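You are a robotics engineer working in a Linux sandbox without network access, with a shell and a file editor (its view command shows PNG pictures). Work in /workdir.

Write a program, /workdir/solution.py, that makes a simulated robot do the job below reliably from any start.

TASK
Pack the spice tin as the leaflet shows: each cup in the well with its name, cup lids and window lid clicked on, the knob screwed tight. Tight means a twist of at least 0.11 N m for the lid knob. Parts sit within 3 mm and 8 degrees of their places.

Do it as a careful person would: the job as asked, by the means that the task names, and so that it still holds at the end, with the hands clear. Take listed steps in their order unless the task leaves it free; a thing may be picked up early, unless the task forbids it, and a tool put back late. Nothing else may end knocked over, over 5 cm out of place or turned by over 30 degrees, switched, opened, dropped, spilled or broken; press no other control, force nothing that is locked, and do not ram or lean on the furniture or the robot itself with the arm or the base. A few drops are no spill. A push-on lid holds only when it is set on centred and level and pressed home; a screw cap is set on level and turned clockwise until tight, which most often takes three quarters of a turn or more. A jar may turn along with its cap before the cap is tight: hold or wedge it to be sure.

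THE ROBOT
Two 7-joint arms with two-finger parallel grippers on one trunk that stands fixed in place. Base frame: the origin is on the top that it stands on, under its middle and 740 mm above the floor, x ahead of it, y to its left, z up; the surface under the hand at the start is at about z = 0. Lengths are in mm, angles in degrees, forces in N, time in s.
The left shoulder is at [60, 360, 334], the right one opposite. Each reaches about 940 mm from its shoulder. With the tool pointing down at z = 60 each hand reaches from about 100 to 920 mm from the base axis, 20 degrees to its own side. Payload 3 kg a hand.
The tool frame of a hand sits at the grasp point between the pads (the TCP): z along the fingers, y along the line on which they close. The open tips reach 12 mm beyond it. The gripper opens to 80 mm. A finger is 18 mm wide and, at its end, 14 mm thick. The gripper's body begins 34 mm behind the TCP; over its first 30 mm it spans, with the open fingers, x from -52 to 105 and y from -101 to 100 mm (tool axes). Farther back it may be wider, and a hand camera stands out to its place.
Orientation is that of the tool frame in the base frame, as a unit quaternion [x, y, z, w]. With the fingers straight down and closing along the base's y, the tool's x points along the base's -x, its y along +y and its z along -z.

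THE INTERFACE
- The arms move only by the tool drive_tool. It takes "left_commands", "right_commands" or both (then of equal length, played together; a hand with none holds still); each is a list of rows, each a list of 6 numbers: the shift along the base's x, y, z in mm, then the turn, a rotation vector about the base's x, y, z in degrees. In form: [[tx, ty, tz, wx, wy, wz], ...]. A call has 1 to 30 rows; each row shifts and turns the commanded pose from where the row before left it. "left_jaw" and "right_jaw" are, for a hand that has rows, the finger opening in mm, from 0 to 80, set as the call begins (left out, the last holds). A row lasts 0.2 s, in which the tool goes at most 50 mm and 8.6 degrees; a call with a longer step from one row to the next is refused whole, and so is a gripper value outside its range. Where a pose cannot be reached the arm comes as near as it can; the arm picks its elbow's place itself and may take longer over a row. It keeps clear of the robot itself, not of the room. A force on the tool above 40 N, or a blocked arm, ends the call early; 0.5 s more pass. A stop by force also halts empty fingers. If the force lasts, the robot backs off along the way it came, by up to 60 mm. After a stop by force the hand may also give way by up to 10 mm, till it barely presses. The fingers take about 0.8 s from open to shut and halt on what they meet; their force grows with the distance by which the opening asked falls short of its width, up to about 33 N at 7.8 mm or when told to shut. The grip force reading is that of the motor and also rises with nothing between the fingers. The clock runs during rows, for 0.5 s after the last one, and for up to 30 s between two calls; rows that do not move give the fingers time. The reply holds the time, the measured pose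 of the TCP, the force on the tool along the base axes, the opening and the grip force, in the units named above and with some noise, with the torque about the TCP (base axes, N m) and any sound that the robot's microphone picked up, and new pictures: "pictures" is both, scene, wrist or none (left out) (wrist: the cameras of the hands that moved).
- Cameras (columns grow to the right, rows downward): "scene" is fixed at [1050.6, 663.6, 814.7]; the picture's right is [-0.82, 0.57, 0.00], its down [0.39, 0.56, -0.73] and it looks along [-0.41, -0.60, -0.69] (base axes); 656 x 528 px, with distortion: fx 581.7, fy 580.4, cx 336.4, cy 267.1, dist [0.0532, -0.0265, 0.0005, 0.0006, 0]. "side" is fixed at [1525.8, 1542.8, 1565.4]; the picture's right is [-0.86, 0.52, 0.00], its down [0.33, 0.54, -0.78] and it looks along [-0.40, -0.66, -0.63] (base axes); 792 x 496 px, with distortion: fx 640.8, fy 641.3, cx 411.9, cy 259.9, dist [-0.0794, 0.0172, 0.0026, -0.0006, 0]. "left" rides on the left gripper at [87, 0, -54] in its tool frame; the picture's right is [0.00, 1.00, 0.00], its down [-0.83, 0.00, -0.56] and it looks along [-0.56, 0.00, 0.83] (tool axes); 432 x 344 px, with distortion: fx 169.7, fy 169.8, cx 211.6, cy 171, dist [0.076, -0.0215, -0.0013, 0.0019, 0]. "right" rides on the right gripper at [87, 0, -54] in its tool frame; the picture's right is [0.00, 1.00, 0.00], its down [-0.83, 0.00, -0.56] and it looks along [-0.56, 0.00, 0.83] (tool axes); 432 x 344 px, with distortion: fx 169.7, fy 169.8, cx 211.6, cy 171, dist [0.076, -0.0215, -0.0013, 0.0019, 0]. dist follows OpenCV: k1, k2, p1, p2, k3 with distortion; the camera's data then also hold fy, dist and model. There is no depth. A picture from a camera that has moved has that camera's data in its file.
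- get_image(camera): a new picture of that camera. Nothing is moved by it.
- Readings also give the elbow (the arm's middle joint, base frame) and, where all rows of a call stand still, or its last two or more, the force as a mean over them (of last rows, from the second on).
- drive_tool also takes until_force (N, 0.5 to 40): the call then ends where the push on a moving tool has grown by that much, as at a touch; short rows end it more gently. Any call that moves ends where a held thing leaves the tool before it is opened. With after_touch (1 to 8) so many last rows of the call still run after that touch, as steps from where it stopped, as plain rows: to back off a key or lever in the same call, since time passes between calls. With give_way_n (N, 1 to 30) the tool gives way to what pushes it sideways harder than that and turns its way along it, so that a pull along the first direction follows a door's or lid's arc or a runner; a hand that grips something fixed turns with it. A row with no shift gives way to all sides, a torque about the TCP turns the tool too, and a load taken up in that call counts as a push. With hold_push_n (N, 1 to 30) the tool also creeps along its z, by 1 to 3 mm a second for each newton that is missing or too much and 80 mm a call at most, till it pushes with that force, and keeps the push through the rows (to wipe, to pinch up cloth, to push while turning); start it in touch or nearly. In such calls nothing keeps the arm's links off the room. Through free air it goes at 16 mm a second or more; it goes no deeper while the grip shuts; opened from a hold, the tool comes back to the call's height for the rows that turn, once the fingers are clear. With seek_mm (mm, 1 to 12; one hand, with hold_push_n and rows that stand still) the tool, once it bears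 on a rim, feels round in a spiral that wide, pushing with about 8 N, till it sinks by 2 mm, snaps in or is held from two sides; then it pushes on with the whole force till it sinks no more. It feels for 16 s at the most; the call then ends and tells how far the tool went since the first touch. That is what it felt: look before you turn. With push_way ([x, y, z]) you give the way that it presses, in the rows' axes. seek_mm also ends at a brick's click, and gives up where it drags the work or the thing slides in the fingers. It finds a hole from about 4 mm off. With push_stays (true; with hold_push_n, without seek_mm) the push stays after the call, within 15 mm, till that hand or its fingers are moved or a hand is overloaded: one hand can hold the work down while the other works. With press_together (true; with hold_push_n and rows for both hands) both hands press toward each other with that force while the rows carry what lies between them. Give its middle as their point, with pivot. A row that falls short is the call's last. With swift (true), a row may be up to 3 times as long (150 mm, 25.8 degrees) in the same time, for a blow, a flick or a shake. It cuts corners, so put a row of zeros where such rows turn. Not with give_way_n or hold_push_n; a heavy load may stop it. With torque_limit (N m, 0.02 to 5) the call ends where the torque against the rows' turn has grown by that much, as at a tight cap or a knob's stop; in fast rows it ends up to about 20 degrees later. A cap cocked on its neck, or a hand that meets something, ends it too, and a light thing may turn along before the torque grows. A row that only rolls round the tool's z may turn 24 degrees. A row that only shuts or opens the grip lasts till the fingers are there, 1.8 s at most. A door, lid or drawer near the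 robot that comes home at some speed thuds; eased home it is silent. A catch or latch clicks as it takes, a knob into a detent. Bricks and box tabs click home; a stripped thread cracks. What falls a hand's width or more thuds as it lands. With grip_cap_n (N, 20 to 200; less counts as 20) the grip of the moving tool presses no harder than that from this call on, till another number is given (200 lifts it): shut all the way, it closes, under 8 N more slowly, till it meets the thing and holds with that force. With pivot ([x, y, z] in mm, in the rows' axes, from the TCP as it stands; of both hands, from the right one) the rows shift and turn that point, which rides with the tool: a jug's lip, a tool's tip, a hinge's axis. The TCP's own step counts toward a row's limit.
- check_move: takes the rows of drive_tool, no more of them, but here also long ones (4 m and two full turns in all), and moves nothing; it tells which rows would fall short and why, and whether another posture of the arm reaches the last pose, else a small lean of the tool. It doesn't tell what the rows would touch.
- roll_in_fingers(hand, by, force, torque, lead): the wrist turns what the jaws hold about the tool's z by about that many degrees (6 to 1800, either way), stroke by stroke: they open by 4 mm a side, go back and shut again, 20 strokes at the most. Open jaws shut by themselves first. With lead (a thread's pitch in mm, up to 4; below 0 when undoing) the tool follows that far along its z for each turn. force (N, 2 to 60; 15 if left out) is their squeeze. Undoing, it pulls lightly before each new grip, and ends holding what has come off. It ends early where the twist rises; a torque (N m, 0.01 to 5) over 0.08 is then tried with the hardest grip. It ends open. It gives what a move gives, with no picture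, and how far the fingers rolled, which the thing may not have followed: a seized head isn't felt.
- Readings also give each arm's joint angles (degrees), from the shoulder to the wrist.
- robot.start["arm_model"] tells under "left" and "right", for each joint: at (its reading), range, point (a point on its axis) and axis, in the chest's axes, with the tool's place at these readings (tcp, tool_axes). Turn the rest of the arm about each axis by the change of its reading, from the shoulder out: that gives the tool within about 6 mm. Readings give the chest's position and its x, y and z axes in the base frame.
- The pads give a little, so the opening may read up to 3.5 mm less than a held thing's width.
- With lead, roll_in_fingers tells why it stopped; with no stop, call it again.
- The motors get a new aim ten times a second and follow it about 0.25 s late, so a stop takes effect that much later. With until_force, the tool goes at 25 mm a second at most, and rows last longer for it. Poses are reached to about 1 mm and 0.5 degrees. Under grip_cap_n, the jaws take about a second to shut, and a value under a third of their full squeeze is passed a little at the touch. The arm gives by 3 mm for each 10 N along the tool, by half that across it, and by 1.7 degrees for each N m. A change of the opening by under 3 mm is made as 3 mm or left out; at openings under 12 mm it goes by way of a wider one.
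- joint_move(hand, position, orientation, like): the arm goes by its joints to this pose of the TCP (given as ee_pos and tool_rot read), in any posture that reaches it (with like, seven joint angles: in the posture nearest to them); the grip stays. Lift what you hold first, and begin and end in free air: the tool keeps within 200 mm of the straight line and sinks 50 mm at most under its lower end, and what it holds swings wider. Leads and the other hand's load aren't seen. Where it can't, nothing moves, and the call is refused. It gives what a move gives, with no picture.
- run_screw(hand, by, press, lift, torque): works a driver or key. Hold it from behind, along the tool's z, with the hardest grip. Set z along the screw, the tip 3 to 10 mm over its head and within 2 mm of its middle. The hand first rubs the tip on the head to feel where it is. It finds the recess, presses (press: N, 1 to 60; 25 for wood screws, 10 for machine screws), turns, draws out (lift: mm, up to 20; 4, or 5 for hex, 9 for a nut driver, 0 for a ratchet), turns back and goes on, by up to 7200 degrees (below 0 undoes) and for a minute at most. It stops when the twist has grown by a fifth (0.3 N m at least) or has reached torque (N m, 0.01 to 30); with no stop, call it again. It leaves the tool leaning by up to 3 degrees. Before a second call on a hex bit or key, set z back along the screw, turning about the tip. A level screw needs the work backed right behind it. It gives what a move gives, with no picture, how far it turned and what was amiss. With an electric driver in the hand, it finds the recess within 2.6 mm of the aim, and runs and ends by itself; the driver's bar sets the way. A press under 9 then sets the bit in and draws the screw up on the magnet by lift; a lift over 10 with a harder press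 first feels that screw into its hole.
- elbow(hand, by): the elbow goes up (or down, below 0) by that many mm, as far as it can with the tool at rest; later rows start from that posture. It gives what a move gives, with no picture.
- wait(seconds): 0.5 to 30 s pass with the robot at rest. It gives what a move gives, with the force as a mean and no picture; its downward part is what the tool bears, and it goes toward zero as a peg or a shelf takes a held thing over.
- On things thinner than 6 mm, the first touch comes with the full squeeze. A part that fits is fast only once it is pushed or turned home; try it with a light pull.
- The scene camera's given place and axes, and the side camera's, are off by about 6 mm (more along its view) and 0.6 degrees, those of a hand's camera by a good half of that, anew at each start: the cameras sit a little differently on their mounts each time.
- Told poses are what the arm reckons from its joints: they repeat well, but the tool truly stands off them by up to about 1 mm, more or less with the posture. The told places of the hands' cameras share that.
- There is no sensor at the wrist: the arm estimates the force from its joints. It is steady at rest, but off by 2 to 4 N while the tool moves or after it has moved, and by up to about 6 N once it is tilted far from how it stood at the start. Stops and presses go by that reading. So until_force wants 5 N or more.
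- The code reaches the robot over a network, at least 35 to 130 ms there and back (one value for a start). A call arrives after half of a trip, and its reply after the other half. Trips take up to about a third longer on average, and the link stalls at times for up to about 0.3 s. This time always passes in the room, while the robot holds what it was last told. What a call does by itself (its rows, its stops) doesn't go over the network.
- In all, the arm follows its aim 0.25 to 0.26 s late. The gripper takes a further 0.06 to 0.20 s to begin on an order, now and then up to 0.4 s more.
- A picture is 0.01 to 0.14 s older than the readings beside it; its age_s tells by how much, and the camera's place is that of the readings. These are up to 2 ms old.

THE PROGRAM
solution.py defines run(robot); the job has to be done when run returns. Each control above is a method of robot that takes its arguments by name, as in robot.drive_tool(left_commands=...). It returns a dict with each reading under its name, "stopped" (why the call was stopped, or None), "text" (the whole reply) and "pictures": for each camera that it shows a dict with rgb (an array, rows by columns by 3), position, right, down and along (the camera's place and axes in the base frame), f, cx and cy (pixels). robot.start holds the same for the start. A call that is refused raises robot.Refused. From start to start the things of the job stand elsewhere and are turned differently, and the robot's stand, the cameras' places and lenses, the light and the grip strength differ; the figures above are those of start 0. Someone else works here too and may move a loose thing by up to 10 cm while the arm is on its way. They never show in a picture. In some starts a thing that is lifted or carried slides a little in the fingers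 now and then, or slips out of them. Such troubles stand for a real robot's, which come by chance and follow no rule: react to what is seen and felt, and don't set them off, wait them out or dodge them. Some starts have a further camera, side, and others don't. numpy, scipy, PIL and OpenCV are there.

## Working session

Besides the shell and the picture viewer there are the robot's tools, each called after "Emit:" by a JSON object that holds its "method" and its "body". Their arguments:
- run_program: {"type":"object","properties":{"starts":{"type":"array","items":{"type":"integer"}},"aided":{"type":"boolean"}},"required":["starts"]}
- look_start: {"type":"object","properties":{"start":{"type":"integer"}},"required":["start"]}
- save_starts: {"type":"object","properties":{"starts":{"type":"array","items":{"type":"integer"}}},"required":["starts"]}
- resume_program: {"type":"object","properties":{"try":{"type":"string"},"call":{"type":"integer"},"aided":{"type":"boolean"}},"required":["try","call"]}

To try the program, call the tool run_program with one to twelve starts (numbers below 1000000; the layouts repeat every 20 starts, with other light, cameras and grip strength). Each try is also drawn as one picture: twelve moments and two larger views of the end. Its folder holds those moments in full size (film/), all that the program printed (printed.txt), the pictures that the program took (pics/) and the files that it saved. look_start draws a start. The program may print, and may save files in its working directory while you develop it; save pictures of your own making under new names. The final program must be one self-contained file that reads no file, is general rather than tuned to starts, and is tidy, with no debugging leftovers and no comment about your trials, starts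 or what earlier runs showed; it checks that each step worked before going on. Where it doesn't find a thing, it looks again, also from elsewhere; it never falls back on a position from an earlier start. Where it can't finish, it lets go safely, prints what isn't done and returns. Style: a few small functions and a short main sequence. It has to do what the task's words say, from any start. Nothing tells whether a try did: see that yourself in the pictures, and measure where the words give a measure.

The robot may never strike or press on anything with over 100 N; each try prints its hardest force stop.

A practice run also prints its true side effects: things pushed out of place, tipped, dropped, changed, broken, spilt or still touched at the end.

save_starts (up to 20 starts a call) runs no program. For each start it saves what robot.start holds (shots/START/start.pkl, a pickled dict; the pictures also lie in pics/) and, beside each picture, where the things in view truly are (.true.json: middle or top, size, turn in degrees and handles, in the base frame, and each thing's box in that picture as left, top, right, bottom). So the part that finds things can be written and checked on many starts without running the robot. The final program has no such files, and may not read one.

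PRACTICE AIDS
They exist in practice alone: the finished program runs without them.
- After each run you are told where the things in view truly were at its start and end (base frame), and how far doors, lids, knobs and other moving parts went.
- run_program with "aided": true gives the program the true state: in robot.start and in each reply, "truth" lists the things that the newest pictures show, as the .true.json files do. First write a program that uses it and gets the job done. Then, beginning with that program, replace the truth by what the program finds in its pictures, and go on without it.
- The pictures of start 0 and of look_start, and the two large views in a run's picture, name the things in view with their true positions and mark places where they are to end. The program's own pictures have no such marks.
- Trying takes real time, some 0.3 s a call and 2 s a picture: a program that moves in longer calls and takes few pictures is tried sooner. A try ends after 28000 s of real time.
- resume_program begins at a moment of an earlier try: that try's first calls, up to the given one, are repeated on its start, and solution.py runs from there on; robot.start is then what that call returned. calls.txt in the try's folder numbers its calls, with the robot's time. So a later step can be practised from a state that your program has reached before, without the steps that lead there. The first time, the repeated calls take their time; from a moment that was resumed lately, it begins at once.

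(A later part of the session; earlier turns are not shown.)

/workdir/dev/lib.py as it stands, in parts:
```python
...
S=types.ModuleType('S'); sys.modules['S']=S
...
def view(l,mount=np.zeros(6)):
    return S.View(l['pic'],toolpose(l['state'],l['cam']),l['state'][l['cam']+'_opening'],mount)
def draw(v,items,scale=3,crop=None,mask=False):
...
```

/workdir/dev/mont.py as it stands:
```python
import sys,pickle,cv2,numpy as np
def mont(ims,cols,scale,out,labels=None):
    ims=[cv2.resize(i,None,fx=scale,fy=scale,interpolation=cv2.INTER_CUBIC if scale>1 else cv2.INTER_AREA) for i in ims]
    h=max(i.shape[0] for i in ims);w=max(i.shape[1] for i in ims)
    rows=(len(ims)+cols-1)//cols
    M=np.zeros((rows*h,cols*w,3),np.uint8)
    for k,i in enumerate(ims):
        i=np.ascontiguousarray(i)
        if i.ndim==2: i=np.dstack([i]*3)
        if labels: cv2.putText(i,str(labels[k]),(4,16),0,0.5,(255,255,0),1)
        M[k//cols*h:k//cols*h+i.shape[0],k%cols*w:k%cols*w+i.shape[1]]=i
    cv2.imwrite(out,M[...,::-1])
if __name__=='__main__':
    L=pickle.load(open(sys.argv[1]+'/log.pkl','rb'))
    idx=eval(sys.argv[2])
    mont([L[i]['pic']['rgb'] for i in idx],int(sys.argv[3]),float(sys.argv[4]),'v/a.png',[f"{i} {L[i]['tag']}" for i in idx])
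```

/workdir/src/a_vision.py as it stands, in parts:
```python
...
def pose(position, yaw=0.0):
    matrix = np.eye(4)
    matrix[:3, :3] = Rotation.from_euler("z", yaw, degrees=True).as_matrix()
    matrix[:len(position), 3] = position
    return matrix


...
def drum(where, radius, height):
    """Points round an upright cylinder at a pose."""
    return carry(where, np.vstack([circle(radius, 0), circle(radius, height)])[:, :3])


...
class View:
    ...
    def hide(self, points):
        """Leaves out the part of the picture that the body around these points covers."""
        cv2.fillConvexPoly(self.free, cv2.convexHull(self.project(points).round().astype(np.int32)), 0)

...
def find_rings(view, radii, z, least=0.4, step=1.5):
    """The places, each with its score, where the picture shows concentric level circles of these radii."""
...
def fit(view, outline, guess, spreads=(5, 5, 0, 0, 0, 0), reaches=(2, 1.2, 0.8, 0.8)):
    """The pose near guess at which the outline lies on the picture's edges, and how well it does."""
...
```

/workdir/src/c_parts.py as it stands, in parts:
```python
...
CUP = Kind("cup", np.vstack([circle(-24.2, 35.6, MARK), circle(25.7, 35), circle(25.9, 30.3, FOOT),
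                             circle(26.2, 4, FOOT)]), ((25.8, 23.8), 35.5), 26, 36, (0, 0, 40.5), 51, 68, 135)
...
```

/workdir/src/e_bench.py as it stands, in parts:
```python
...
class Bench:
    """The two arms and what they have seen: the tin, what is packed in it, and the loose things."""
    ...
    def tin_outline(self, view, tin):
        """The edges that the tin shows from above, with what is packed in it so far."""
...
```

```bash
cd /workdir && cat src/f_steps.py dev/wrap.py dev/lib.py
```

```text
# ---------------------------------------------------------------- taking and putting down

@dataclass
class Step:
    """One part to be packed."""
    key: str        # what it is called once it is in
    kind: Kind
    wanted: str     # the name of the loose thing
    base: str       # the packed part that it rests on, or None for the tin itself
    seat: np.ndarray  # its pose on that base
    entry: float    # the height over the seat at which it may first touch


@dataclass
class Grip:
    arm: Arm
    tool: np.ndarray
    opening: float
    width: float
    plain: bool     # whether the part can be packed as it is held


def seat_pose(bench, step):
    return bench.tin @ (bench.packed[step.base] if step.base else np.eye(4)) @ step.seat


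def seat_turns(bench, step, seat):
    """The turns about its seat's axis with which a part may go in, the best first."""
    if step.kind is SCOOP:
        return [0]
    if step.kind is INNER_LID:
        return [0, 180]
    if apart(seat, bench.tin) < 30:
        return sorted(range(0, 360, 60), key=lambda turn: abs(wrap(yaw_of(seat) + turn)))
    outward = heading(seat[:2, 3] - bench.tin[:2, 3]) - yaw_of(seat)
    return [outward + turn for turn in ((0, 180) if step.kind is CUP else (0, 25, -25, 180))]


def setting_pose(bench, step, arm, grip, seat):
    """The pose of the tool that holds the part on its seat, or None where this arm cannot."""
    for turn in seat_turns(bench, step, seat):
        tool = seat @ pose([0, 0], turn) @ np.linalg.inv(grip)
        if arm.reaches(tool):
            return tool
    return None


def grip_choices(thing):
    """Ways to take a thing: the tool's pose, the opening before and after, and how awkward it is."""
    kind = thing.kind
    ways = [(kind.grip, turn, kind.opening, kind.width, 0) for turn in range(0, 360, 180 if kind is SCOOP else 10)]
    if kind is SCOOP:
        ways += [((15, 0, kind.grip[2]), half + askew, 30 + 0.6 * abs(askew), kind.width, 10 + abs(askew))
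                 for half in (0, 180) for askew in (0, -15, 15, -25, 25, -35, 35, -45, 45)]
        ways += [((0, 0, kind.grip[2]), turn, 80, 75, 60) for turn in (90, 270)]
    for point, turn, opening, width, awkward in ways:
        for lean in (0, 25):
            tool = thing.pose @ hand_pose(np.add(point, [0, 0, 0.1 * lean]), turn, lean)
            yield tool, opening, width, awkward + lean


def held_pose(thing, tool):
    """A thing's pose in the axes of the tool that takes it; a round thing counts as turned like the hand."""
    where = thing.pose if thing.kind in (SCOOP, INNER_LID) else pose(thing.pose[:3, 3], hand_yaw(tool))
    return np.linalg.inv(tool) @ where


def choose_grip(bench, step, thing):
    """The grip that keeps the hand clear of everything and, if it can, needs no second one."""
    best, seat = (np.inf, None), seat_pose(bench, step)
    for tool, opening, width, awkward in grip_choices(thing):
        arms = [arm for arm in bench.arms if arm.reaches(tool)]
        clearance = bench.clearance(tool, opening, thing) if arms else 0
        if clearance < 3:
            continue
        cost = awkward + 4 * bench.intrusion(tool) - 3 * min(clearance, 15)
        for arm in arms:
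            plain = not awkward and setting_pose(bench, step, arm, held_pose(thing, tool), seat) is not None
            comfort = abs(arm.wrist(tool) - 20) / 15 + np.linalg.norm(tool[:2, 3] - arm.shoulder) / 10
            comfort += 5 * abs(wrap(hand_yaw(tool) - hand_yaw(arm.tool))) / 180
            best = min(best, (cost + comfort + 70 * (not plain), Grip(arm, tool, opening, width, plain)),
                       key=lambda choice: choice[0])
    if best[1] is None:
        raise Trouble(f"no hand can get at the {thing.kind.name}")
    return best[1]


def take(thing, grip):
    """Comes down on a thing from above and shuts the fingers; tells whether they hold it."""
    arm = grip.arm
    arm.go(raised(grip.tool, max(grip.tool[2, 3] + 12, thing.pose[2, 3] + thing.kind.height + 22)),
           step=14, within=0.5, jaw=grip.opening)
    short = arm.feel_down(grip.tool[2, 3], step=3.5)
    trace('  take', thing.name, grip.tool[:3, 3], 'short', round(short, 1), arm.tool[:3, 3])  #DBG
    if short > 2:
        return False
    where = arm.tool
    arm.drive([STILL], jaw=0)
    trace('  width', arm.opening)  #DBG
    if abs(arm.opening - grip.width) > 3:
        arm.drive([STILL] * 3, jaw=grip.opening)
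        return False
    arm.held, arm.grip = thing, held_pose(thing, where)
    arm.grip[1, 3] *= not grip.plain
    return True


def free_spots(bench, arm):
    """Places on the table, the nearest first, where the held thing is out of the way and easy to take."""
    size, spots = arm.held.kind.radius, []
    for x in range(440, 720, 20):
        for y in range(-460, 461, 20):
            spot = pose([x, bench.tin[1, 3] + y])
            gap = min([apart(spot, thing.pose) - thing.kind.radius - size for thing in bench.things], default=99)
            if gap > 20 and apart(spot, bench.tin) > max(235, TIN_RADIUS + size + 20):
                spots.append(spot)
    spots = [spot for spot in spots if not bench.off_table(drum(spot, size + 25, 0)).any()]
    return sorted(spots, key=lambda spot: apart(spot, arm.tool) + apart(spot, bench.tin))


def put_aside(bench, arm, step=None):
    """Sets the held thing down on the table; with a step, so that one hand can pack it from there."""
    thing, seat = arm.held, step and seat_pose(bench, step)
    for spot in free_spots(bench, arm):
        where = pose(spot[:2, 3], yaw_of(seat if step and thing.kind is SCOOP else arm.tool @ arm.grip))
        tools = [where @ pose([0, 0], turn) @ np.linalg.inv(arm.grip) for turn in (0, 20, -20, 45, -45, 90, -90, 180)]
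        tools = [tool for tool in tools if arm.reaches(tool) and bench.clearance(tool, 80, None) > 3]
        if not tools or step and not choose_grip(bench, step, Thing(thing.kind, "", tools[0] @ arm.grip, 1)).plain:
            continue
        trace('  aside', tools[0][:3, 3])  #DBG
        bench.travel(arm, raised(tools[0], TRAVEL), step=30)
        arm.go(nudged(tools[0], [0, 0, 45]), step=14)
        if arm.feel_down(tools[0][2, 3] - 3, step=3.5) < 11:
            arm.let_go(min(80, arm.opening + 14))
            bench.things.append(Thing(thing.kind, thing.name, pose(spot[:2, 3], yaw_of(tools[0] @ arm.grip)), 1))
            return
    raise Trouble(f"there is no free place for the {thing.kind.name}")


def fetch(bench, step):
    """Finds the step's part, looks at it again from close by and takes it; returns the arm that holds it."""
    for _ in range(12):
        thing = bench.recall(step.wanted)
        grip = choose_grip(bench, step, thing)
        arm = bench.use(grip.arm)
        view = bench.look_from(arm, raised(grip.tool, step.kind.hover), jaw=80)
        seen = [other for other in bench.notice(view) if other.name == thing.name and apart(other.pose, thing.pose) < 15]
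        trace(' fetch', step.key, arm.name, 'yaw', round(hand_yaw(grip.tool)), 'plain', grip.plain, thing.pose[:2, 3], [(t.pose[:2, 3], round(float(t.score), 2)) for t in seen])  #DBG
        if not seen:
            bench.things = [other for other in bench.things if other is not thing]
            bench.notice(bench.look_from(arm, raised(arm.tool, 230)))
            continue
        thing, hovering = seen[0], grip
        grip = choose_grip(bench, step, thing)
        if grip.arm is not arm or abs(arm.wrist(grip.tool) - arm.wrist(hovering.tool)) > 35:
            continue
        arm.go(raised(grip.tool, arm.tool[2, 3]), jaw=grip.opening)
        if take(thing, grip):
            try:
                arm.rise(TRAVEL, step=12)
                bench.things.remove(thing)
                if grip.plain:
                    return arm
                put_aside(bench, arm, step)
            except Slipped as trouble:
                trace('  SLIP', trouble, arm.tool[:3, 3])  #DBG
    raise Trouble(f"the {step.kind.name} could not be taken")


# ---------------------------------------------------------------- packing

def check_hold(arm, view):
    """Measures how the part lies in the fingers now, and hides it in the view; tells whether it was seen."""
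    kind, expected = arm.held.kind, arm.tool @ arm.grip

    def sight(start):
        def scene(change):
            return [(view, kind.outline, arm.tool @ nudged(start, [*change[:3], 0, change[3], 0]))]

        change, quality = adjust(scene, (2, 0.5, 1.5, 2), (1.5, 1, 0.6, 0.6))
        return nudged(start, [*change[:3], 0, change[3], 0]), quality

    grip, quality = sight(arm.grip)
    trace('  hold', grip[:3, 3] - arm.grip[:3, 3], 'tilt', round(tilt_of(arm.tool @ grip), 1), round(quality, 2))  #DBG
    if quality > 0.5:
        arm.grip = grip
    where = arm.tool @ arm.grip
    if kind.radius < 50:
        view.hide(drum(where, kind.radius + 1, kind.height) if kind is not SCOOP else
                  carry(where, np.array([(x, y, z) for x in (-39, 39) for y in (-10, 10) for z in (0, 14)])))
    else:
        for yaw in range(0, 360, 15):
            view.hide(carry(where, np.array([[*(radius * along(yaw + turn)), z] for radius in kind.rings[0]
                                             for turn in (-8, 8) for z in (-1, kind.rings[1] + 1)])))
    return quality > 0.5


def find_base(bench, step, view):
    """Measures anew the packed part that the step's part rests on."""
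    if step.base:
        outline = INNER_LID.outline if step.kind is SCOOP else CUP_RIM if step.kind is CUP_LID else WINDOW_LID.outline
        base = bench.packed[step.base]
        spreads = (2, 2, 0, 0, 0, 2 * (step.kind is SCOOP))
        where, quality = fit(view, outline, bench.tin @ base, spreads, (1, 0.8, 0.6))
        trace('  base', (np.linalg.inv(bench.tin) @ where - base)[:2, 3], round(quality, 2))  #DBG
        if quality > 0.4:
            bench.packed[step.base] = np.linalg.inv(bench.tin) @ where


def aim(bench, step, arm):
    """Holds the part over its seat and measures both; returns the tool's pose that seats it."""
    for height in (0, 0, 80, 0, 160, 0):
        tool = setting_pose(bench, step, arm, arm.grip, seat_pose(bench, step))
        if tool is None:
            break
        view = bench.look_from(arm, raised(tool, step.kind.hover + height), step=30)
        if not check_hold(arm, view):
            break
        if bench.track(view):
            find_base(bench, step, view)
            tool = setting_pose(bench, step, arm, arm.grip, seat_pose(bench, step))
            if tool is not None and not height and apart(tool, arm.tool) < 10:
                return tool
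    return None


def set_in(arm, step, tool):
    """Lowers the part onto its seat; tells whether it got down there."""
    lowest = BODY_OVER_RIM if step.kind is CUP else 0
    arm.go(raised(tool, arm.tool[2, 3]))
    arm.go(nudged(tool, [0, 0, step.entry]), step=12, within=0.4)
    trace('  entry', arm.tool[:3, 3] - tool[:3, 3])  #DBG
    arm.sounds = ""
    arm.feel_down(max(tool[2, 3] - 4, lowest), step=1.4)
    gap = arm.tool[2, 3] - max(tool[2, 3], lowest)
    trace('  set', tool[:3, 3], 'gap', round(gap, 1), arm.tool[:3, 3], arm.push, arm.sounds)  #DBG
    return gap < (2 if step.kind is CUP else 3.2)


def press_home(arm):
    """Pushes in small steps till the lid is heard to snap; tells whether it did."""
    for _ in range(14):
        if "snap" in arm.sounds or "click" in arm.sounds:
            return True
        if arm.push > 31:
            break
        arm.drive([[0, 0, -1.5, 0, 0, 0]])
        trace('   press', arm.tool[:3, 3], arm.push, arm.sounds)  #DBG
    return False


def screw_tight(arm):
    """Turns the knob clockwise till the twist is well above what is asked; tells whether it got there."""
    arm.ease()
    arm.held, turned = None, 0.0
    for _ in range(4):
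        reply = arm.robot.roll_in_fingers(hand=arm.name, by=720, force=20, torque=KNOB_TWIST, lead=KNOB_PITCH)
        arm.read(reply)
        turned += reply["fingers rolled"]
        trace('   roll', turned, arm.tool[:3, 3], arm.stopped)  #DBG
        if "rose to the torque" in arm.stopped:
            return True
    return False


def inspect(bench, step, arm):
    """Looks at the part that was let go; returns its pose in the tin's axes and whether it sits right."""
    view = bench.look_from(arm, raised(arm.tool, step.kind.hover), jaw=80 * (arm.tool[2, 3] > 100) or None)
    seat = seat_pose(bench, step)
    if step.kind is INNER_LID:
        seat = seat @ pose([0, 0], 180 * (abs(wrap(yaw_of(arm.tool @ arm.grip) - yaw_of(seat))) > 90))
    outline = CUP_RIM if step.kind is CUP else step.kind.outline
    where, quality = fit(view, outline, seat, (2, 2, 1, 1.5, 1.5, 2 * (step.kind in (SCOOP, INNER_LID))))
    trace('  inspect', where[:3, 3] - seat[:3, 3], 'tilt', round(tilt_of(where), 1), 'yaw', round(wrap(yaw_of(where) - yaw_of(seat)), 1), round(quality, 2))  #DBG
    where, quality = fit(view, outline, seat, (2, 2, 0, 0, 0, 2 * (step.kind in (SCOOP, INNER_LID))))
    trace('  inspect flat', where[:3, 3] - seat[:3, 3], round(quality, 2))  #DBG
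    if step.kind is INNER_LID:
        where = where @ pose([0, 0], 180 * (abs(wrap(yaw_of(where) - yaw_of(bench.tin))) > 90))
    return np.linalg.inv(bench.tin) @ where, quality > 0.4


def pack(bench, step):
    arm = None
    for _ in range(8):
        try:
            if not (arm and arm.held):
                arm = fetch(bench, step)
            tool = aim(bench, step, arm)
            if tool is None:
                put_aside(bench, arm, step)
                continue
            if not set_in(arm, step, tool):
                continue
            if step.kind in (CUP_LID, WINDOW_LID) and not press_home(arm):
                continue
            if step.kind is KNOB:
                if not screw_tight(arm):
                    raise Trouble("the knob does not get tight")
            else:
                arm.let_go(arm.opening + (7 if step.kind is CUP else 11))
            where, good = inspect(bench, step, arm)
            bench.packed[step.key] = where
            return
        except Slipped as trouble:
            trace('  SLIP', trouble, arm.tool[:3, 3])  #DBG
    raise Trouble(f"the {step.kind.name} does not go into its place")


def leaflet():
    """The steps in the order of the leaflet."""
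    steps = [Step(name, CUP, name, None, well_pose(np.eye(4), name), 12) for name in SPICES]
    steps += [Step(name + " lid", CUP_LID, "cup lid", name, pose([0, 0, CUP_LID_SEAT]), 9) for name in SPICES]
    steps += [Step("inner lid", INNER_LID, "inner lid", None, pose([0, 0, TIN_LEDGE]), 28)]
    steps += [Step(name + " scoop", SCOOP, "scoop", "inner lid", pose([0, side * CRADLE_OFFSET, INNER_PLATE]), 9)
              for name, side in (("first", -1), ("second", 1))]
    steps += [Step("window lid", WINDOW_LID, "window lid", None, pose([0, 0, WINDOW_SEAT]), 14)]
    return steps + [Step("knob", KNOB, "knob", "window lid", pose([0, 0, KNOB_START]), 14)]


def clear_away(bench):
    """Sets down what a hand still holds and takes both hands away."""
    for arm in sorted(bench.arms, key=lambda arm: arm.tool[2, 3]):
        try:
            if arm.held:
                put_aside(bench, arm)
            bench.park(arm)
        except (Trouble, arm.robot.Refused) as trouble:
            print("While clearing away:", trouble)


def run(robot):
    bench, steps = Bench(robot), leaflet()
    try:
        for arm in bench.arms:
            true_up(bench, arm)
            bench.survey(arm)
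        for step in steps:
            pack(bench, step)
    except (Trouble, robot.Refused) as trouble:
        print(f"Stopped: {trouble}.")
        print("Not done:", ", ".join(step.key for step in steps if step.key not in bench.packed))
    clear_away(bench)


# ======== development wrapper
import pickle as _pk, time as _tm, traceback as _tb
np.set_printoptions(suppress=True, linewidth=200, precision=1, legacy='1.25')
_LOG, _STATE = [], dict(n=0, t=0.0, pic=0, last={}, bench=None)
def trace(*a):
    print(f"[{_STATE['n']} p{_STATE['pic'] - 1} {_STATE['t']:.0f}s]", *a)
class _Proxy:
    def __init__(s, r): s.r = r; s.start = r.start; s.Refused = r.Refused; _STATE['last'].update(r.start)
    def __getattr__(s, name):
        def call(**kw):
            rep = getattr(s.r, name)(**kw); _STATE['n'] += 1
            _STATE['last'].update({k: v for k, v in rep.items() if k != 'pictures'}); _STATE['t'] = _STATE['last']['time']
            if name == 'get_image':
                cam = kw['camera']; b = _STATE['bench']; arm = b and getattr(b, cam, None)
                _LOG.append(dict(cam=cam, n=_STATE['n'], pic=rep['pictures'][cam], truth=rep.get('truth'), state={k: v for k, v in _STATE['last'].items() if k not in ('pictures', 'arm_model', 'truth', 'text')},
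                                 mount=arm and arm.mount.copy(), held=arm and arm.held and arm.held.kind.name, grip=arm and arm.grip, tin=b and b.tin, packed=b and dict(b.packed), tag=''))
                _STATE['pic'] += 1
            elif rep.get('stopped') and 'as much as was asked' not in rep['stopped']: trace('STOP', rep['stopped'][:150], rep.get('stops so far'))
            if rep.get('heard') and rep['heard'] != 'snap': trace('HEARD', rep['heard'])
            return rep
        return call
_run, _init = run, Bench.__init__
def _init2(self, robot): _init(self, robot); _STATE['bench'] = self
Bench.__init__ = _init2
def run(robot):
    try: _run(_Proxy(robot))
    except Exception: _tb.print_exc(); raise
    finally: _pk.dump(_LOG, open('log.pkl', 'wb')); trace('END', _STATE['last'].get('stops so far'))
import pickle,sys,glob,time,types
sys.path.insert(0,'/workdir/dev')
import numpy as np, cv2
from mont import mont
np.set_printoptions(suppress=True,linewidth=170,precision=2)
S=types.ModuleType('S'); sys.modules['S']=S
exec(compile(''.join(open(f).read() for f in sorted(glob.glob('/workdir/src/*.py'))),'main','exec'),S.__dict__)
def toolpose(st,h):
    T=np.eye(4); T[:3,:3]=S.Rotation.from_quat(st[h+'_tool_rot']).as_matrix(); T[:3,3]=st[h+'_ee_pos']; return T
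def view(l,mount=np.zeros(6)):
    return S.View(l['pic'],toolpose(l['state'],l['cam']),l['state'][l['cam']+'_opening'],mount)
def draw(v,items,scale=3,crop=None,mask=False):
    im=v.rgb.copy()
    if mask: im[v.free==0]*=0.6
    im=cv2.resize(np.clip(im*1.2,0,255).astype(np.uint8),None,fx=scale,fy=scale,interpolation=cv2.INTER_CUBIC)
    U=[]
    for o,T in items:
        o,P,N=S.in_sight(v,o,T)
        for u in (v.project(P)+0.5)*scale-0.5: cv2.circle(im,(int(round(u[0])),int(round(u[1]))),0 if scale<3 else 1,(0,255,0),-1); U.append(u)
    if crop:
        c=((np.max(U,0)+np.min(U,0))/2).astype(int); im=cv2.getRectSubPix(im,(crop,crop),tuple(map(float,c)))
    return im
S.trace=lambda *a:None
```

```bash
cd /workdir && ls runs/015_start30 runs/015_start30/pics | head -80 && cat runs/015_start30/printed.txt | cut -c1-220
```

```text
runs/015_start30:
calls.txt
film
film.png
log.pkl
pics
printed.txt
solution.py

runs/015_start30/pics:
000_left.json
000_left.png
000_right.json
000_right.png
000_scene.json
000_scene.png
000_side.json
000_side.png
003_left.json
003_left.png
007_left.json
007_left.png
009_left.json
009_left.png
012_left.json
012_left.png
015_left.json
015_left.png
018_left.json
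018_left.png
023_left.json
023_left.png
025_left.json
025_left.png
028_left.json
028_left.png
030_left.json
030_left.png
033_left.json
033_left.png
037_right.json
037_right.png
039_right.json
039_right.png
042_right.json
042_right.png
045_right.json
045_right.png
048_right.json
048_right.png
052_right.json
052_right.png
054_right.json
054_right.png
057_right.json
057_right.png
059_right.json
059_right.png
062_right.json
062_right.png
064_right.json
064_right.png
067_right.json
067_right.png
069_right.json
069_right.png
078_right.json
078_right.png
090_right.json
090_right.png
093_right.json
093_right.png
095_right.json
095_right.png
097_right.json
097_right.png
100_right.json
100_right.png
102_right.json
102_right.png
[15 p5 19s] calibrated [ 0.2  1.6  3.  -0.2  0.2  0. ] 0.8619024625784645 5
[27 p10 40s] survey [('cup lid', array([363., 256.]), 0.95), ('cup lid', array([305., 390.]), 0.9), ('window lid', array([520., 161.]), 0.88), ('cup lid', array([695., 231.]), 0.83), ('cup lid', array([697., 357.]), 0.81
[39 p15 58s] calibrated [-0.8  4.1 -6.9  0.1  0.4  0.1] 0.7987776210625294 5
[50 p20 79s] survey [('cup lid', array([363., 256.]), 0.95), ('cup lid', array([305., 390.]), 0.9), ('window lid', array([520., 161.]), 0.88), ('cup lid', array([695., 231.]), 0.83), ('inner lid', array([ 479., -345.]), 
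[52 p21 83s]  fetch turmeric right yaw 10 plain True [ 712.8 -476.7] []
[56 p23 87s]  fetch turmeric right yaw 10 plain True [ 714.7 -481. ] [(array([ 717. , -478.2]), 0.69)]
[59 p23 92s]   take turmeric [ 717.  -478.2   40.5] short -0.8 [ 716.9 -478.1   39.7]
[60 p23 94s]   width 51.3
[63 p24 100s]   hold [ 1.2  0.5 -0.4] tilt 0.8 0.81
[63 p24 100s]   track (array([501.6, -87.8]), 86.5) 0.58
[68 p24 106s]   entry [-0.2 -0.1 11.9]
[69 p24 107s]   set [502.3 -87.9  43.3] gap 0.2 [502.4 -87.8  49.7] 2.2 
[73 p25 112s]   inspect [-0.1 -0.3 -2.1] tilt 3.5 yaw 0.0 0.79
[73 p25 112s]   inspect flat [1.4 0.8 0. ] 0.48
[83 p30 126s] survey [('cup lid', array([363., 256.]), 0.95), ('cup lid', array([305., 390.]), 0.9), ('window lid', array([520., 161.]), 0.88), ('inner lid', array([ 478., -345.]), 0.83), ('cup lid', array([695., 231.]),
[85 p31 129s]  fetch chilli right yaw -10 plain True [ 630.  -482.4] [(array([ 630.1, -482.7]), 0.71)]
[88 p31 134s]   take chilli [ 630.1 -482.7   40.5] short -0.2 [ 629.6 -482.7   40.3]
[89 p31 136s]   width 51.0
[92 p32 142s]   hold [ 0.  -0.   0.5] tilt 0.9 0.78
[92 p32 142s]   track (array([502.5, -87.9]), 86.8) 0.62
[97 p32 147s]   entry [-0.2 -0.5 11.8]
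[98 p32 149s]   set [506.3 -23.   44.8] gap -0.1 [506.4 -23.3  49.4] 1.3 
[102 p33 153s]   inspect [-1.9  0.6  0.7] tilt 2.7 yaw -0.0 0.64
[102 p33 153s]   inspect flat [-0.7  0.6  0. ] 0.55
[104 p34 156s]  fetch mint right yaw 30 plain True [ 691.9 -265.8] []
[108 p36 160s]  fetch mint right yaw 30 plain True [ 692.  -271.9] []
[112 p38 164s]  fetch mint right yaw 30 plain True [ 691.2 -271.3] [(array([ 694.2, -270. ]), 0.69)]
[115 p38 169s]   take mint [ 694.2 -270.    40.5] short -0.1 [ 694.4 -269.6   40.4]
[116 p38 170s]   width 50.8
[119 p39 177s]   hold [ 0.5  0.3 -0.1] tilt 0.4 0.81
[119 p39 177s]   track (array([502.7, -87.3]), 86.7) 0.6
[124 p39 182s]   entry [ 0.1  0.  12.1]
[125 p39 184s]   set [447.4 -50.8  44.3] gap -0.6 [447.  -50.4  48.9] 1.6 
[129 p40 188s]   inspect [ 1.3 -0.1 -2.2] tilt 4.6 yaw -0.1 0.81
[129 p40 188s]   inspect flat [-1.8  0.5  0. ] 0.61
[131 p41 192s]  fetch cumin right yaw 50 plain True [719.1 -75.1] [(array([723.8, -74.5]), 0.68)]
[137 p41 199s]   take cumin [723.8 -74.5  40.5] short -0.7 [723.3 -74.5  39.8]
[138 p41 200s]   width 50.6
[141 p42 208s]   hold [1.5 0.3 0. ] tilt 0.2 0.82
[141 p42 208s]   track (array([503. , -87.7]), 86.7) 0.6
[146 p42 214s]   entry [-1.1 -0.2 12.3]
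[147 p42 215s]   set [ 443.  -117.7   43.8] gap -0.1 [ 442.9 -117.9   49.4] 1.3 
[151 p43 220s]   inspect [ 0.3  0.3 -2.2] tilt 3.9 yaw 0.1 0.81
[151 p43 220s]   inspect flat [-0.9 -1.6  0. ] 0.55
[153 p44 225s]  fetch salt right yaw 40 plain True [ 722.6 -191.6] [(array([ 720.7, -192.8]), 0.66)]
[156 p44 230s]   take salt [ 720.7 -192.8   40.5] short -0.1 [ 720.8 -192.2   40.4]
[157 p44 232s]   width 0.0
[161 p45 236s]  fetch salt right yaw 40 plain True [ 720.7 -192.8] []
[165 p47 241s]  fetch salt right yaw 0 plain True [ 667.5 -217.3] []
[169 p49 245s]  fetch salt right yaw 0 plain True [ 666.4 -218.2] [(array([ 668.7, -216.5]), 0.68)]
[172 p49 250s]   take salt [ 668.7 -216.5   40.5] short -0.2 [ 669.1 -216.9   40.3]
[173 p49 252s]   width 50.8
[176 p50 257s]   hold [ 1.2  0.1 -0.5] tilt 0.7 0.65
[176 p50 257s]   track (array([500.7, -89.4]), 86.8) 0.57
[181 p50 263s]   entry [ 0.4  0.3 11.6]
[182 p50 265s]   set [ 497.2 -154.4   43.8] gap 0.3 [ 497.  -154.2   49.8] 2.5 
[186 p51 269s]   inspect [0.8 0.7 0.2] tilt 1.9 yaw -0.0 0.5
[186 p51 269s]   inspect flat [-0.   1.3  0. ] 0.45
[188 p52 272s]  fetch mustard right yaw 20 plain True [ 648.4 -355.4] []
[192 p54 276s]  fetch mustard right yaw 20 plain True [ 644.6 -355.2] []
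[196 p56 280s]  fetch mustard right yaw 20 plain True [ 645.1 -356.9] []
[200 p58 284s]  fetch mustard right yaw 20 plain True [ 646.9 -357.6] [(array([ 648. , -355.3]), 0.68)]
[203 p58 289s]   take mustard [ 648.  -355.3   40.5] short -0.4 [ 647.3 -354.6   40.1]
[204 p58 291s]   width 51.0
[207 p59 296s]   hold [-0.3  0.5  1.6] tilt 0.8 0.82
[207 p59 296s]   track (array([501.1, -87.5]), 86.3) 0.46
[209 p60 298s]   hold [0.1 0.1 0.4] tilt 0.5 0.8
[209 p60 298s]   track (array([502.6, -88.9]), 86.7) 0.46
[211 p61 300s]   hold [-0.3  0.3  0. ] tilt 0.2 0.75
[211 p61 300s]   track (array([501.3, -87.8]), 86.5) 0.48
[213 p62 302s]   hold [-0.2 -0.2  0. ] tilt 0.3 0.81
[213 p62 302s]   track (array([501.3, -86.9]), 86.5) 0.45
[215 p63 305s]   hold [ 0.7  0.1 -0.4] tilt 0.1 0.78
[215 p63 305s]   track (array([ 809.9, -279.5]), 86.8) 1.0
Stopped: there is no free place for the cup.
Not done: mustard, rock salt, turmeric lid, chilli lid, mint lid, cumin lid, salt lid, mustard lid, rock salt lid, inner lid, first scoop, second scoop, window lid, knob
[215 p63 305s]   aside [ 619.  -419.5   41.7]
[222 p63 324s] STOP stopped in row 1 (right hand): the force on the tool passed its limit at 49 N (the readings are from after the stop); the commanded pose is now the me 1, the hardest at 49 N
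While clearing away: the right arm was stopped: stopped in row 1 (right hand): the force on the tool passed its limit at 49 N (the readings are from after the stop); the commanded pose is now the measured one
[222 p63 324s] END 1, the hardest at 49 N
```

```bash
cd /workdir && cat > dev/t.py <<'EOF'
from lib import *
L=pickle.load(open('runs/015_start30/log.pkl','rb'))
print(L[21]['truth'][0] if L[21]['truth'] else None)
ims=[]
for i in (21,31,34,41,44,52):
    l=L[i]; v=view(l,l['mount'])
    tr=[t for t in l['truth'] if 'cup' in str(t.get('name','')) and 'lid' not in t['name']]
    tool=v.tool
    print(i,tool[:3,3],[(t['name'],[round(x,1) for x in (t.get('middle') or t.get('top'))]) for t in tr])
EOF
python3 dev/t.py
```

```text
{'name': 'spice tin', 'centre': [503.0, -88.0, 41.0], 'size': [214.0, 214.0, 82.0], 'yaw': 86.0, 'tilt': 0, 'foot_top_z': [0.0, 82.0]}Traceback (most recent call last):
  File "/workdir/dev/t.py", line 9, in <module>
    print(i,tool[:3,3],[(t['name'],[round(x,1) for x in (t.get('middle') or t.get('top'))]) for t in tr])
                                                         ^^^^^^^^^^^^^^^^^^^^^^^^^^^^^^^
TypeError: 'NoneType' object is not iterable
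```

```bash
cd /workdir && cat > dev/t.py <<'EOF'
from lib import *
L=pickle.load(open('runs/015_start30/log.pkl','rb'))
for t in L[21]['truth']: print(t)
ims=[]
for i in (21,31,34,41,44,52):
    l=L[i]; v=view(l,l['mount'])
    tr=[t for t in l['truth'] if 'cup' in str(t.get('name','')) and 'lid' not in t['name']]
    t=min(tr,key=lambda t:np.linalg.norm(np.array(t['centre'][:2])-v.tool[:2,3]))
    T=S.pose(t['centre'][:2])
    W,q=S.fit(v,S.CUP.outline,T)
    print(i,v.tool[:3,3],t['name'],t['centre'],W[:2,3]-T[:2,3],q,[ (round(s,2),np.round(np.array(m)-T[:2,3],1)) for s,m in S.find_rings(v,*S.CUP.rings) if np.linalg.norm(np.array(m)-T[:2,3])<12])
    ims.append(draw(v,[(S.CUP.outline,T)],5,500))
mont(ims,3,'v/a.png') if False else cv2.imwrite('v/a.png',np.vstack([np.hstack(ims[:3]),np.hstack(ims[3:])])[...,::-1])
EOF
python3 dev/t.py; cat dev/mont.py
```

```text
{'name': 'spice tin', 'centre': [503.0, -88.0, 41.0], 'size': [214.0, 214.0, 82.0], 'yaw': 86.0, 'tilt': 0, 'foot_top_z': [0.0, 82.0]}
{'name': 'turmeric cup', 'centre': [717.0, -480.0, 18.0], 'size': [52.0, 52.0, 36.0], 'yaw': -173.0, 'tilt': 0, 'foot_top_z': [0.0, 36.0]}
{'name': 'chilli cup', 'centre': [630.0, -483.0, 18.0], 'size': [52.0, 52.0, 36.0], 'yaw': 174.0, 'tilt': 0, 'foot_top_z': [0.0, 36.0]}
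{'name': 'mint cup', 'centre': [695.0, -270.0, 18.0], 'size': [52.0, 52.0, 36.0], 'yaw': 79.0, 'tilt': 0, 'foot_top_z': [0.0, 36.0]}
{'name': 'cumin cup', 'centre': [725.0, -75.0, 18.0], 'size': [52.0, 52.0, 36.0], 'yaw': 90.0, 'tilt': 0, 'foot_top_z': [0.0, 36.0]}
{'name': 'salt cup', 'centre': [723.0, -191.0, 18.0], 'size': [52.0, 52.0, 36.0], 'yaw': 82.0, 'tilt': 0, 'foot_top_z': [0.0, 36.0]}
{'name': 'mustard cup', 'centre': [648.0, -355.0, 18.0], 'size': [52.0, 52.0, 36.0], 'yaw': -20.0, 'tilt': 0, 'foot_top_z': [0.0, 36.0]}
{'name': 'rock salt cup', 'centre': [516.0, -561.0, 18.0], 'size': [52.0, 52.0, 36.0], 'yaw': -76.0, 'tilt': 0, 'foot_top_z': [0.0, 36.0]}
{'name': 'inner lid', 'centre': [479.0, -346.0, 10.0], 'size': [206.0, 206.0, 19.0], 'yaw': 92.0, 'tilt': 0, 'foot_top_z': [0.0, 19.0]}
{'name': 'spice scoop', 'centre': [658.0, -134.0, 7.0], 'size': [76.0, 18.0, 13.0], 'yaw': 75.0, 'tilt': 0, 'foot_top_z': [0.0, 13.0]}
{'name': 'spice scoop', 'centre': [657.0, 18.0, 7.0], 'size': [76.0, 18.0, 13.0], 'yaw': 82.0, 'tilt': 0, 'foot_top_z': [0.0, 13.0]}
{'name': 'cup lid', 'centre': [727.0, 42.0, 10.0], 'size': [52.0, 52.0, 20.0], 'yaw': 79.0, 'tilt': 0, 'foot_top_z': [0.0, 20.0]}
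{'name': 'cup lid', 'centre': [718.0, 134.0, 10.0], 'size': [52.0, 52.0, 20.0], 'yaw': 111.0, 'tilt': 0, 'foot_top_z': [0.0, 20.0]}
{'name': 'cup lid', 'centre': [693.0, 233.0, 10.0], 'size': [52.0, 52.0, 20.0], 'yaw': 109.0, 'tilt': 0, 'foot_top_z': [0.0, 20.0]}
{'name': 'cup lid', 'centre': [696.0, 360.0, 10.0], 'size': [52.0, 52.0, 20.0], 'yaw': -118.0, 'tilt': 0, 'foot_top_z': [0.0, 20.0]}
{'name': 'cup lid', 'centre': [531.0, 411.0, 10.0], 'size': [52.0, 52.0, 20.0], 'yaw': 113.0, 'tilt': 0, 'foot_top_z': [0.0, 20.0]}
21 [ 712.5 -476.8  135.5] turmeric cup [717.0, -480.0, 18.0] [0.16 0.55] 0.5483870967741935 [(np.float32(0.94), array([-2.1,  0.4]))]
31 [ 628.9 -482.9  135.5] chilli cup [630.0, -483.0, 18.0] [0.07 0.24] 0.6075268817204301 [(np.float32(0.9), array([-2.4,  0.9]))]
34 [ 692.1 -265.9  134. ] mint cup [695.0, -270.0, 18.0] [-0.48 -0.02] 0.5567567567567567 [(np.float32(0.93), array([-3.1, -0.2]))]
41 [717.9 -74.6 135.4] cumin cup [725.0, -75.0, 18.0] [-0.74  0.18] 0.5347593582887701 [(np.float32(0.93), array([-3. , -0.4]))]
44 [ 722.7 -191.6  135.5] salt cup [723.0, -191.0, 18.0] [-0.1   0.22] 0.5080213903743316 [(np.float32(0.9), array([-1.8, -0.3]))]
52 [ 649.5 -355.4  134.8] mustard cup [648.0, -355.0, 18.0] [-0.21 -0.45] 0.48128342245989303 [(np.float32(0.93), array([-1.3, -0.2]))]
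import sys,pickle,cv2,numpy as np
def mont(ims,cols,scale,out,labels=None):
    ims=[cv2.resize(i,None,fx=scale,fy=scale,interpolation=cv2.INTER_CUBIC if scale>1 else cv2.INTER_AREA) for i in ims]
    h=max(i.shape[0] for i in ims);w=max(i.shape[1] for i in ims)
    rows=(len(ims)+cols-1)//cols
    M=np.zeros((rows*h,cols*w,3),np.uint8)
    for k,i in enumerate(ims):
        i=np.ascontiguousarray(i)
        if i.ndim==2: i=np.dstack([i]*3)
        if labels: cv2.putText(i,str(labels[k]),(4,16),0,0.5,(255,255,0),1)
        M[k//cols*h:k//cols*h+i.shape[0],k%cols*w:k%cols*w+i.shape[1]]=i
    cv2.imwrite(out,M[...,::-1])
if __name__=='__main__':
    L=pickle.load(open(sys.argv[1]+'/log.pkl','rb'))
    idx=eval(sys.argv[2])
    mont([L[i]['pic']['rgb'] for i in idx],int(sys.argv[3]),float(sys.argv[4]),'v/a.png',[f"{i} {L[i]['tag']}" for i in idx])
```

View /workdir/v/a.png

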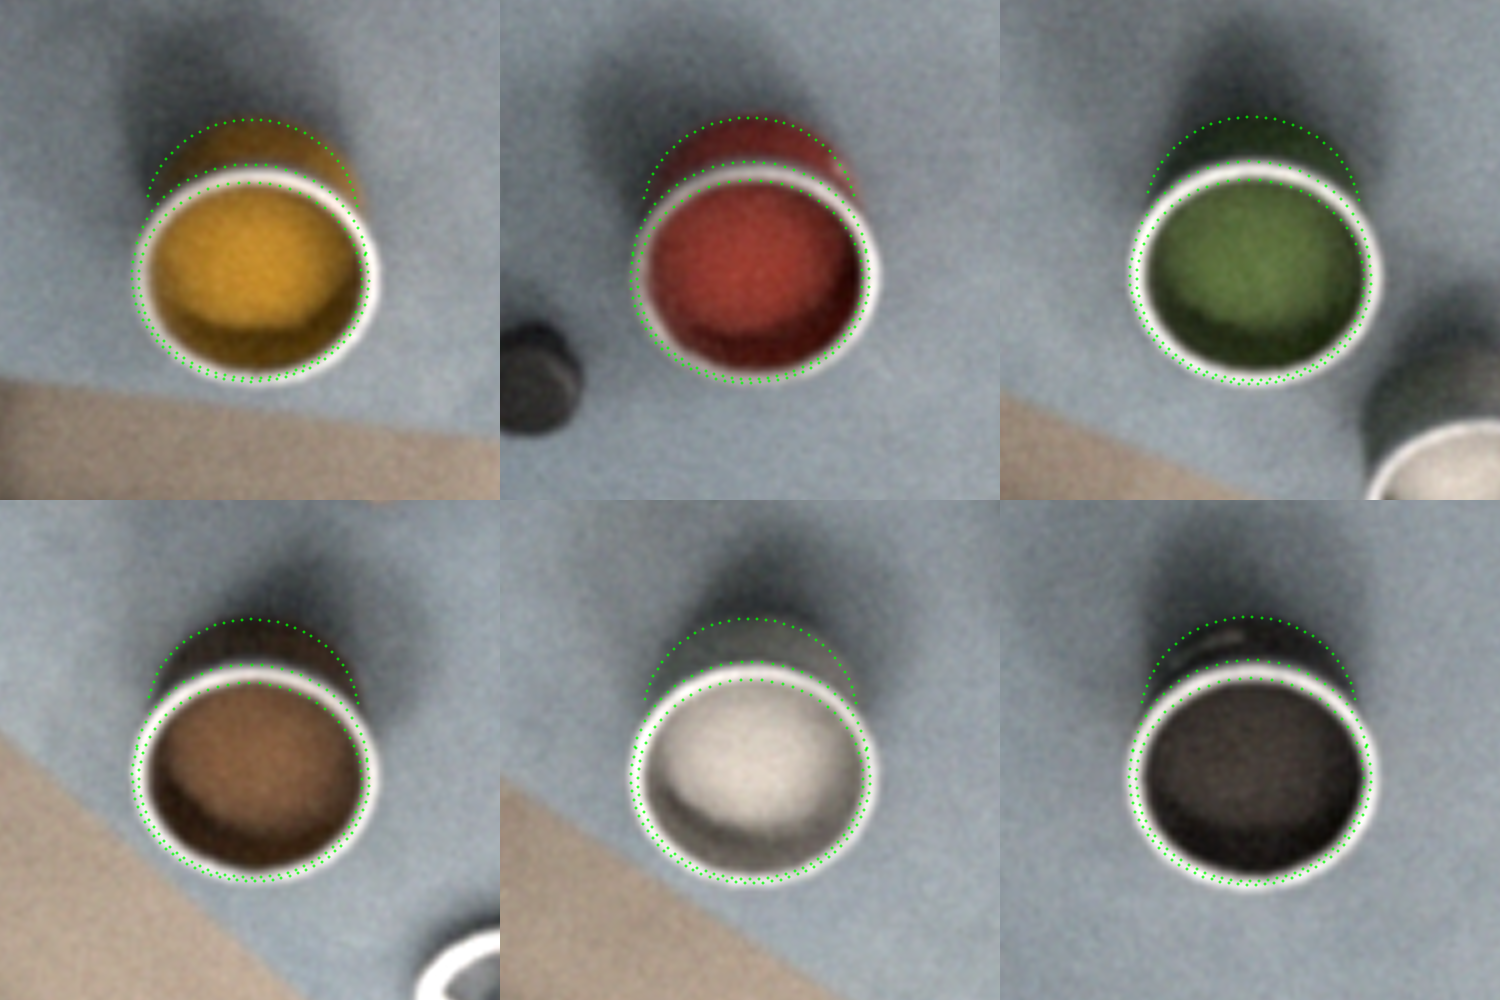

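```bash
cd /workdir && cat > dev/t.py <<'EOF'
from lib import *
L=pickle.load(open('runs/015_start30/log.pkl','rb'))
ims=[]
for i in (32,59,62,51):
    l=L[i]; v=view(l,l['mount'])
    B=S.Bench.__new__(S.Bench); B.packed=l['packed']; 
    t=l['truth'][0]; print(t, [ (k,(l['tin']@p)[:2,3]) for k,p in l['packed'].items()], [(t['name'],t['centre']) for t in l['truth'] if t['name'].endswith('cup')])
    T=S.pose([502.7,-87.7],86.5)
    if l['held']: v.hide(S.drum(v.tool@l['grip'],27,36))
    ims.append(draw(v,[(B.tin_outline(v,T),T)],2,None,True))
mont(ims,2,1,'v/a.png')
EOF
python3 dev/t.py
```

```text
{'name': 'spice tin', 'centre': [503.0, -88.0, 41.0], 'size': [214.0, 214.0, 82.0], 'yaw': 86.0, 'tilt': 0, 'foot_top_z': [0.0, 82.0]} [('turmeric', array([502.98, -87.02]))] [('turmeric cup', [503.0, -88.0, 22.0]), ('chilli cup', [506.0, -22.0, 113.0]), ('mint cup', [695.0, -270.0, 18.0]), ('cumin cup', [725.0, -75.0, 18.0]), ('salt cup', [723.0, -191.0, 18.0]), ('mustard cup', [648.0, -355.0, 18.0]), ('rock salt cup', [516.0, -561.0, 18.0])]
{'name': 'spice tin', 'centre': [503.0, -88.0, 41.0], 'size': [214.0, 214.0, 82.0], 'yaw': 86.0, 'tilt': 0, 'foot_top_z': [0.0, 82.0]} [('turmeric', array([502.13, -88.58])), ('chilli', array([503.73, -22.85])), ('mint', array([443.74, -52.77])), ('cumin', array([ 440.93, -120.75])), ('salt', array([ 497.07, -153.96]))] [('turmeric cup', [503.0, -88.0, 22.0]), ('chilli cup', [508.0, -23.0, 22.0]), ('mint cup', [448.0, -51.0, 22.0]), ('cumin cup', [444.0, -118.0, 22.0]), ('salt cup', [500.0, -153.0, 22.0]), ('mustard cup', [558.0, -126.0, 113.0]), ('rock salt cup', [516.0, -561.0, 18.0])]
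{'name': 'spice tin', 'centre': [503.0, -88.0, 41.0], 'size': [214.0, 214.0, 82.0], 'yaw': 86.0, 'tilt': 0, 'foot_top_z': [0.0, 82.0]} [('turmeric', array([502.13, -88.58])), ('chilli', array([503.73, -22.85])), ('mint', array([443.74, -52.77])), ('cumin', array([ 440.93, -120.75])), ('salt', array([ 497.07, -153.96]))] [('turmeric cup', [503.0, -88.0, 22.0]), ('chilli cup', [508.0, -23.0, 22.0]), ('mint cup', [448.0, -51.0, 22.0]), ('cumin cup', [444.0, -118.0, 22.0]), ('salt cup', [500.0, -153.0, 22.0]), ('mustard cup', [555.0, -126.0, 112.0]), ('rock salt cup', [516.0, -561.0, 18.0])]
{'name': 'spice tin', 'centre': [503.0, -88.0, 41.0], 'size': [214.0, 214.0, 82.0], 'yaw': 86.0, 'tilt': 0, 'foot_top_z': [0.0, 82.0]} [('turmeric', array([502.13, -88.58])), ('chilli', array([503.73, -22.85])), ('mint', array([443.74, -52.77])), ('cumin', array([ 440.93, -120.75]))] [('turmeric cup', [503.0, -88.0, 22.0]), ('chilli cup', [508.0, -23.0, 22.0]), ('mint cup', [448.0, -51.0, 22.0]), ('cumin cup', [444.0, -118.0, 22.0]), ('salt cup', [500.0, -153.0, 22.0]), ('mustard cup', [648.0, -355.0, 18.0]), ('rock salt cup', [516.0, -561.0, 18.0])]
```

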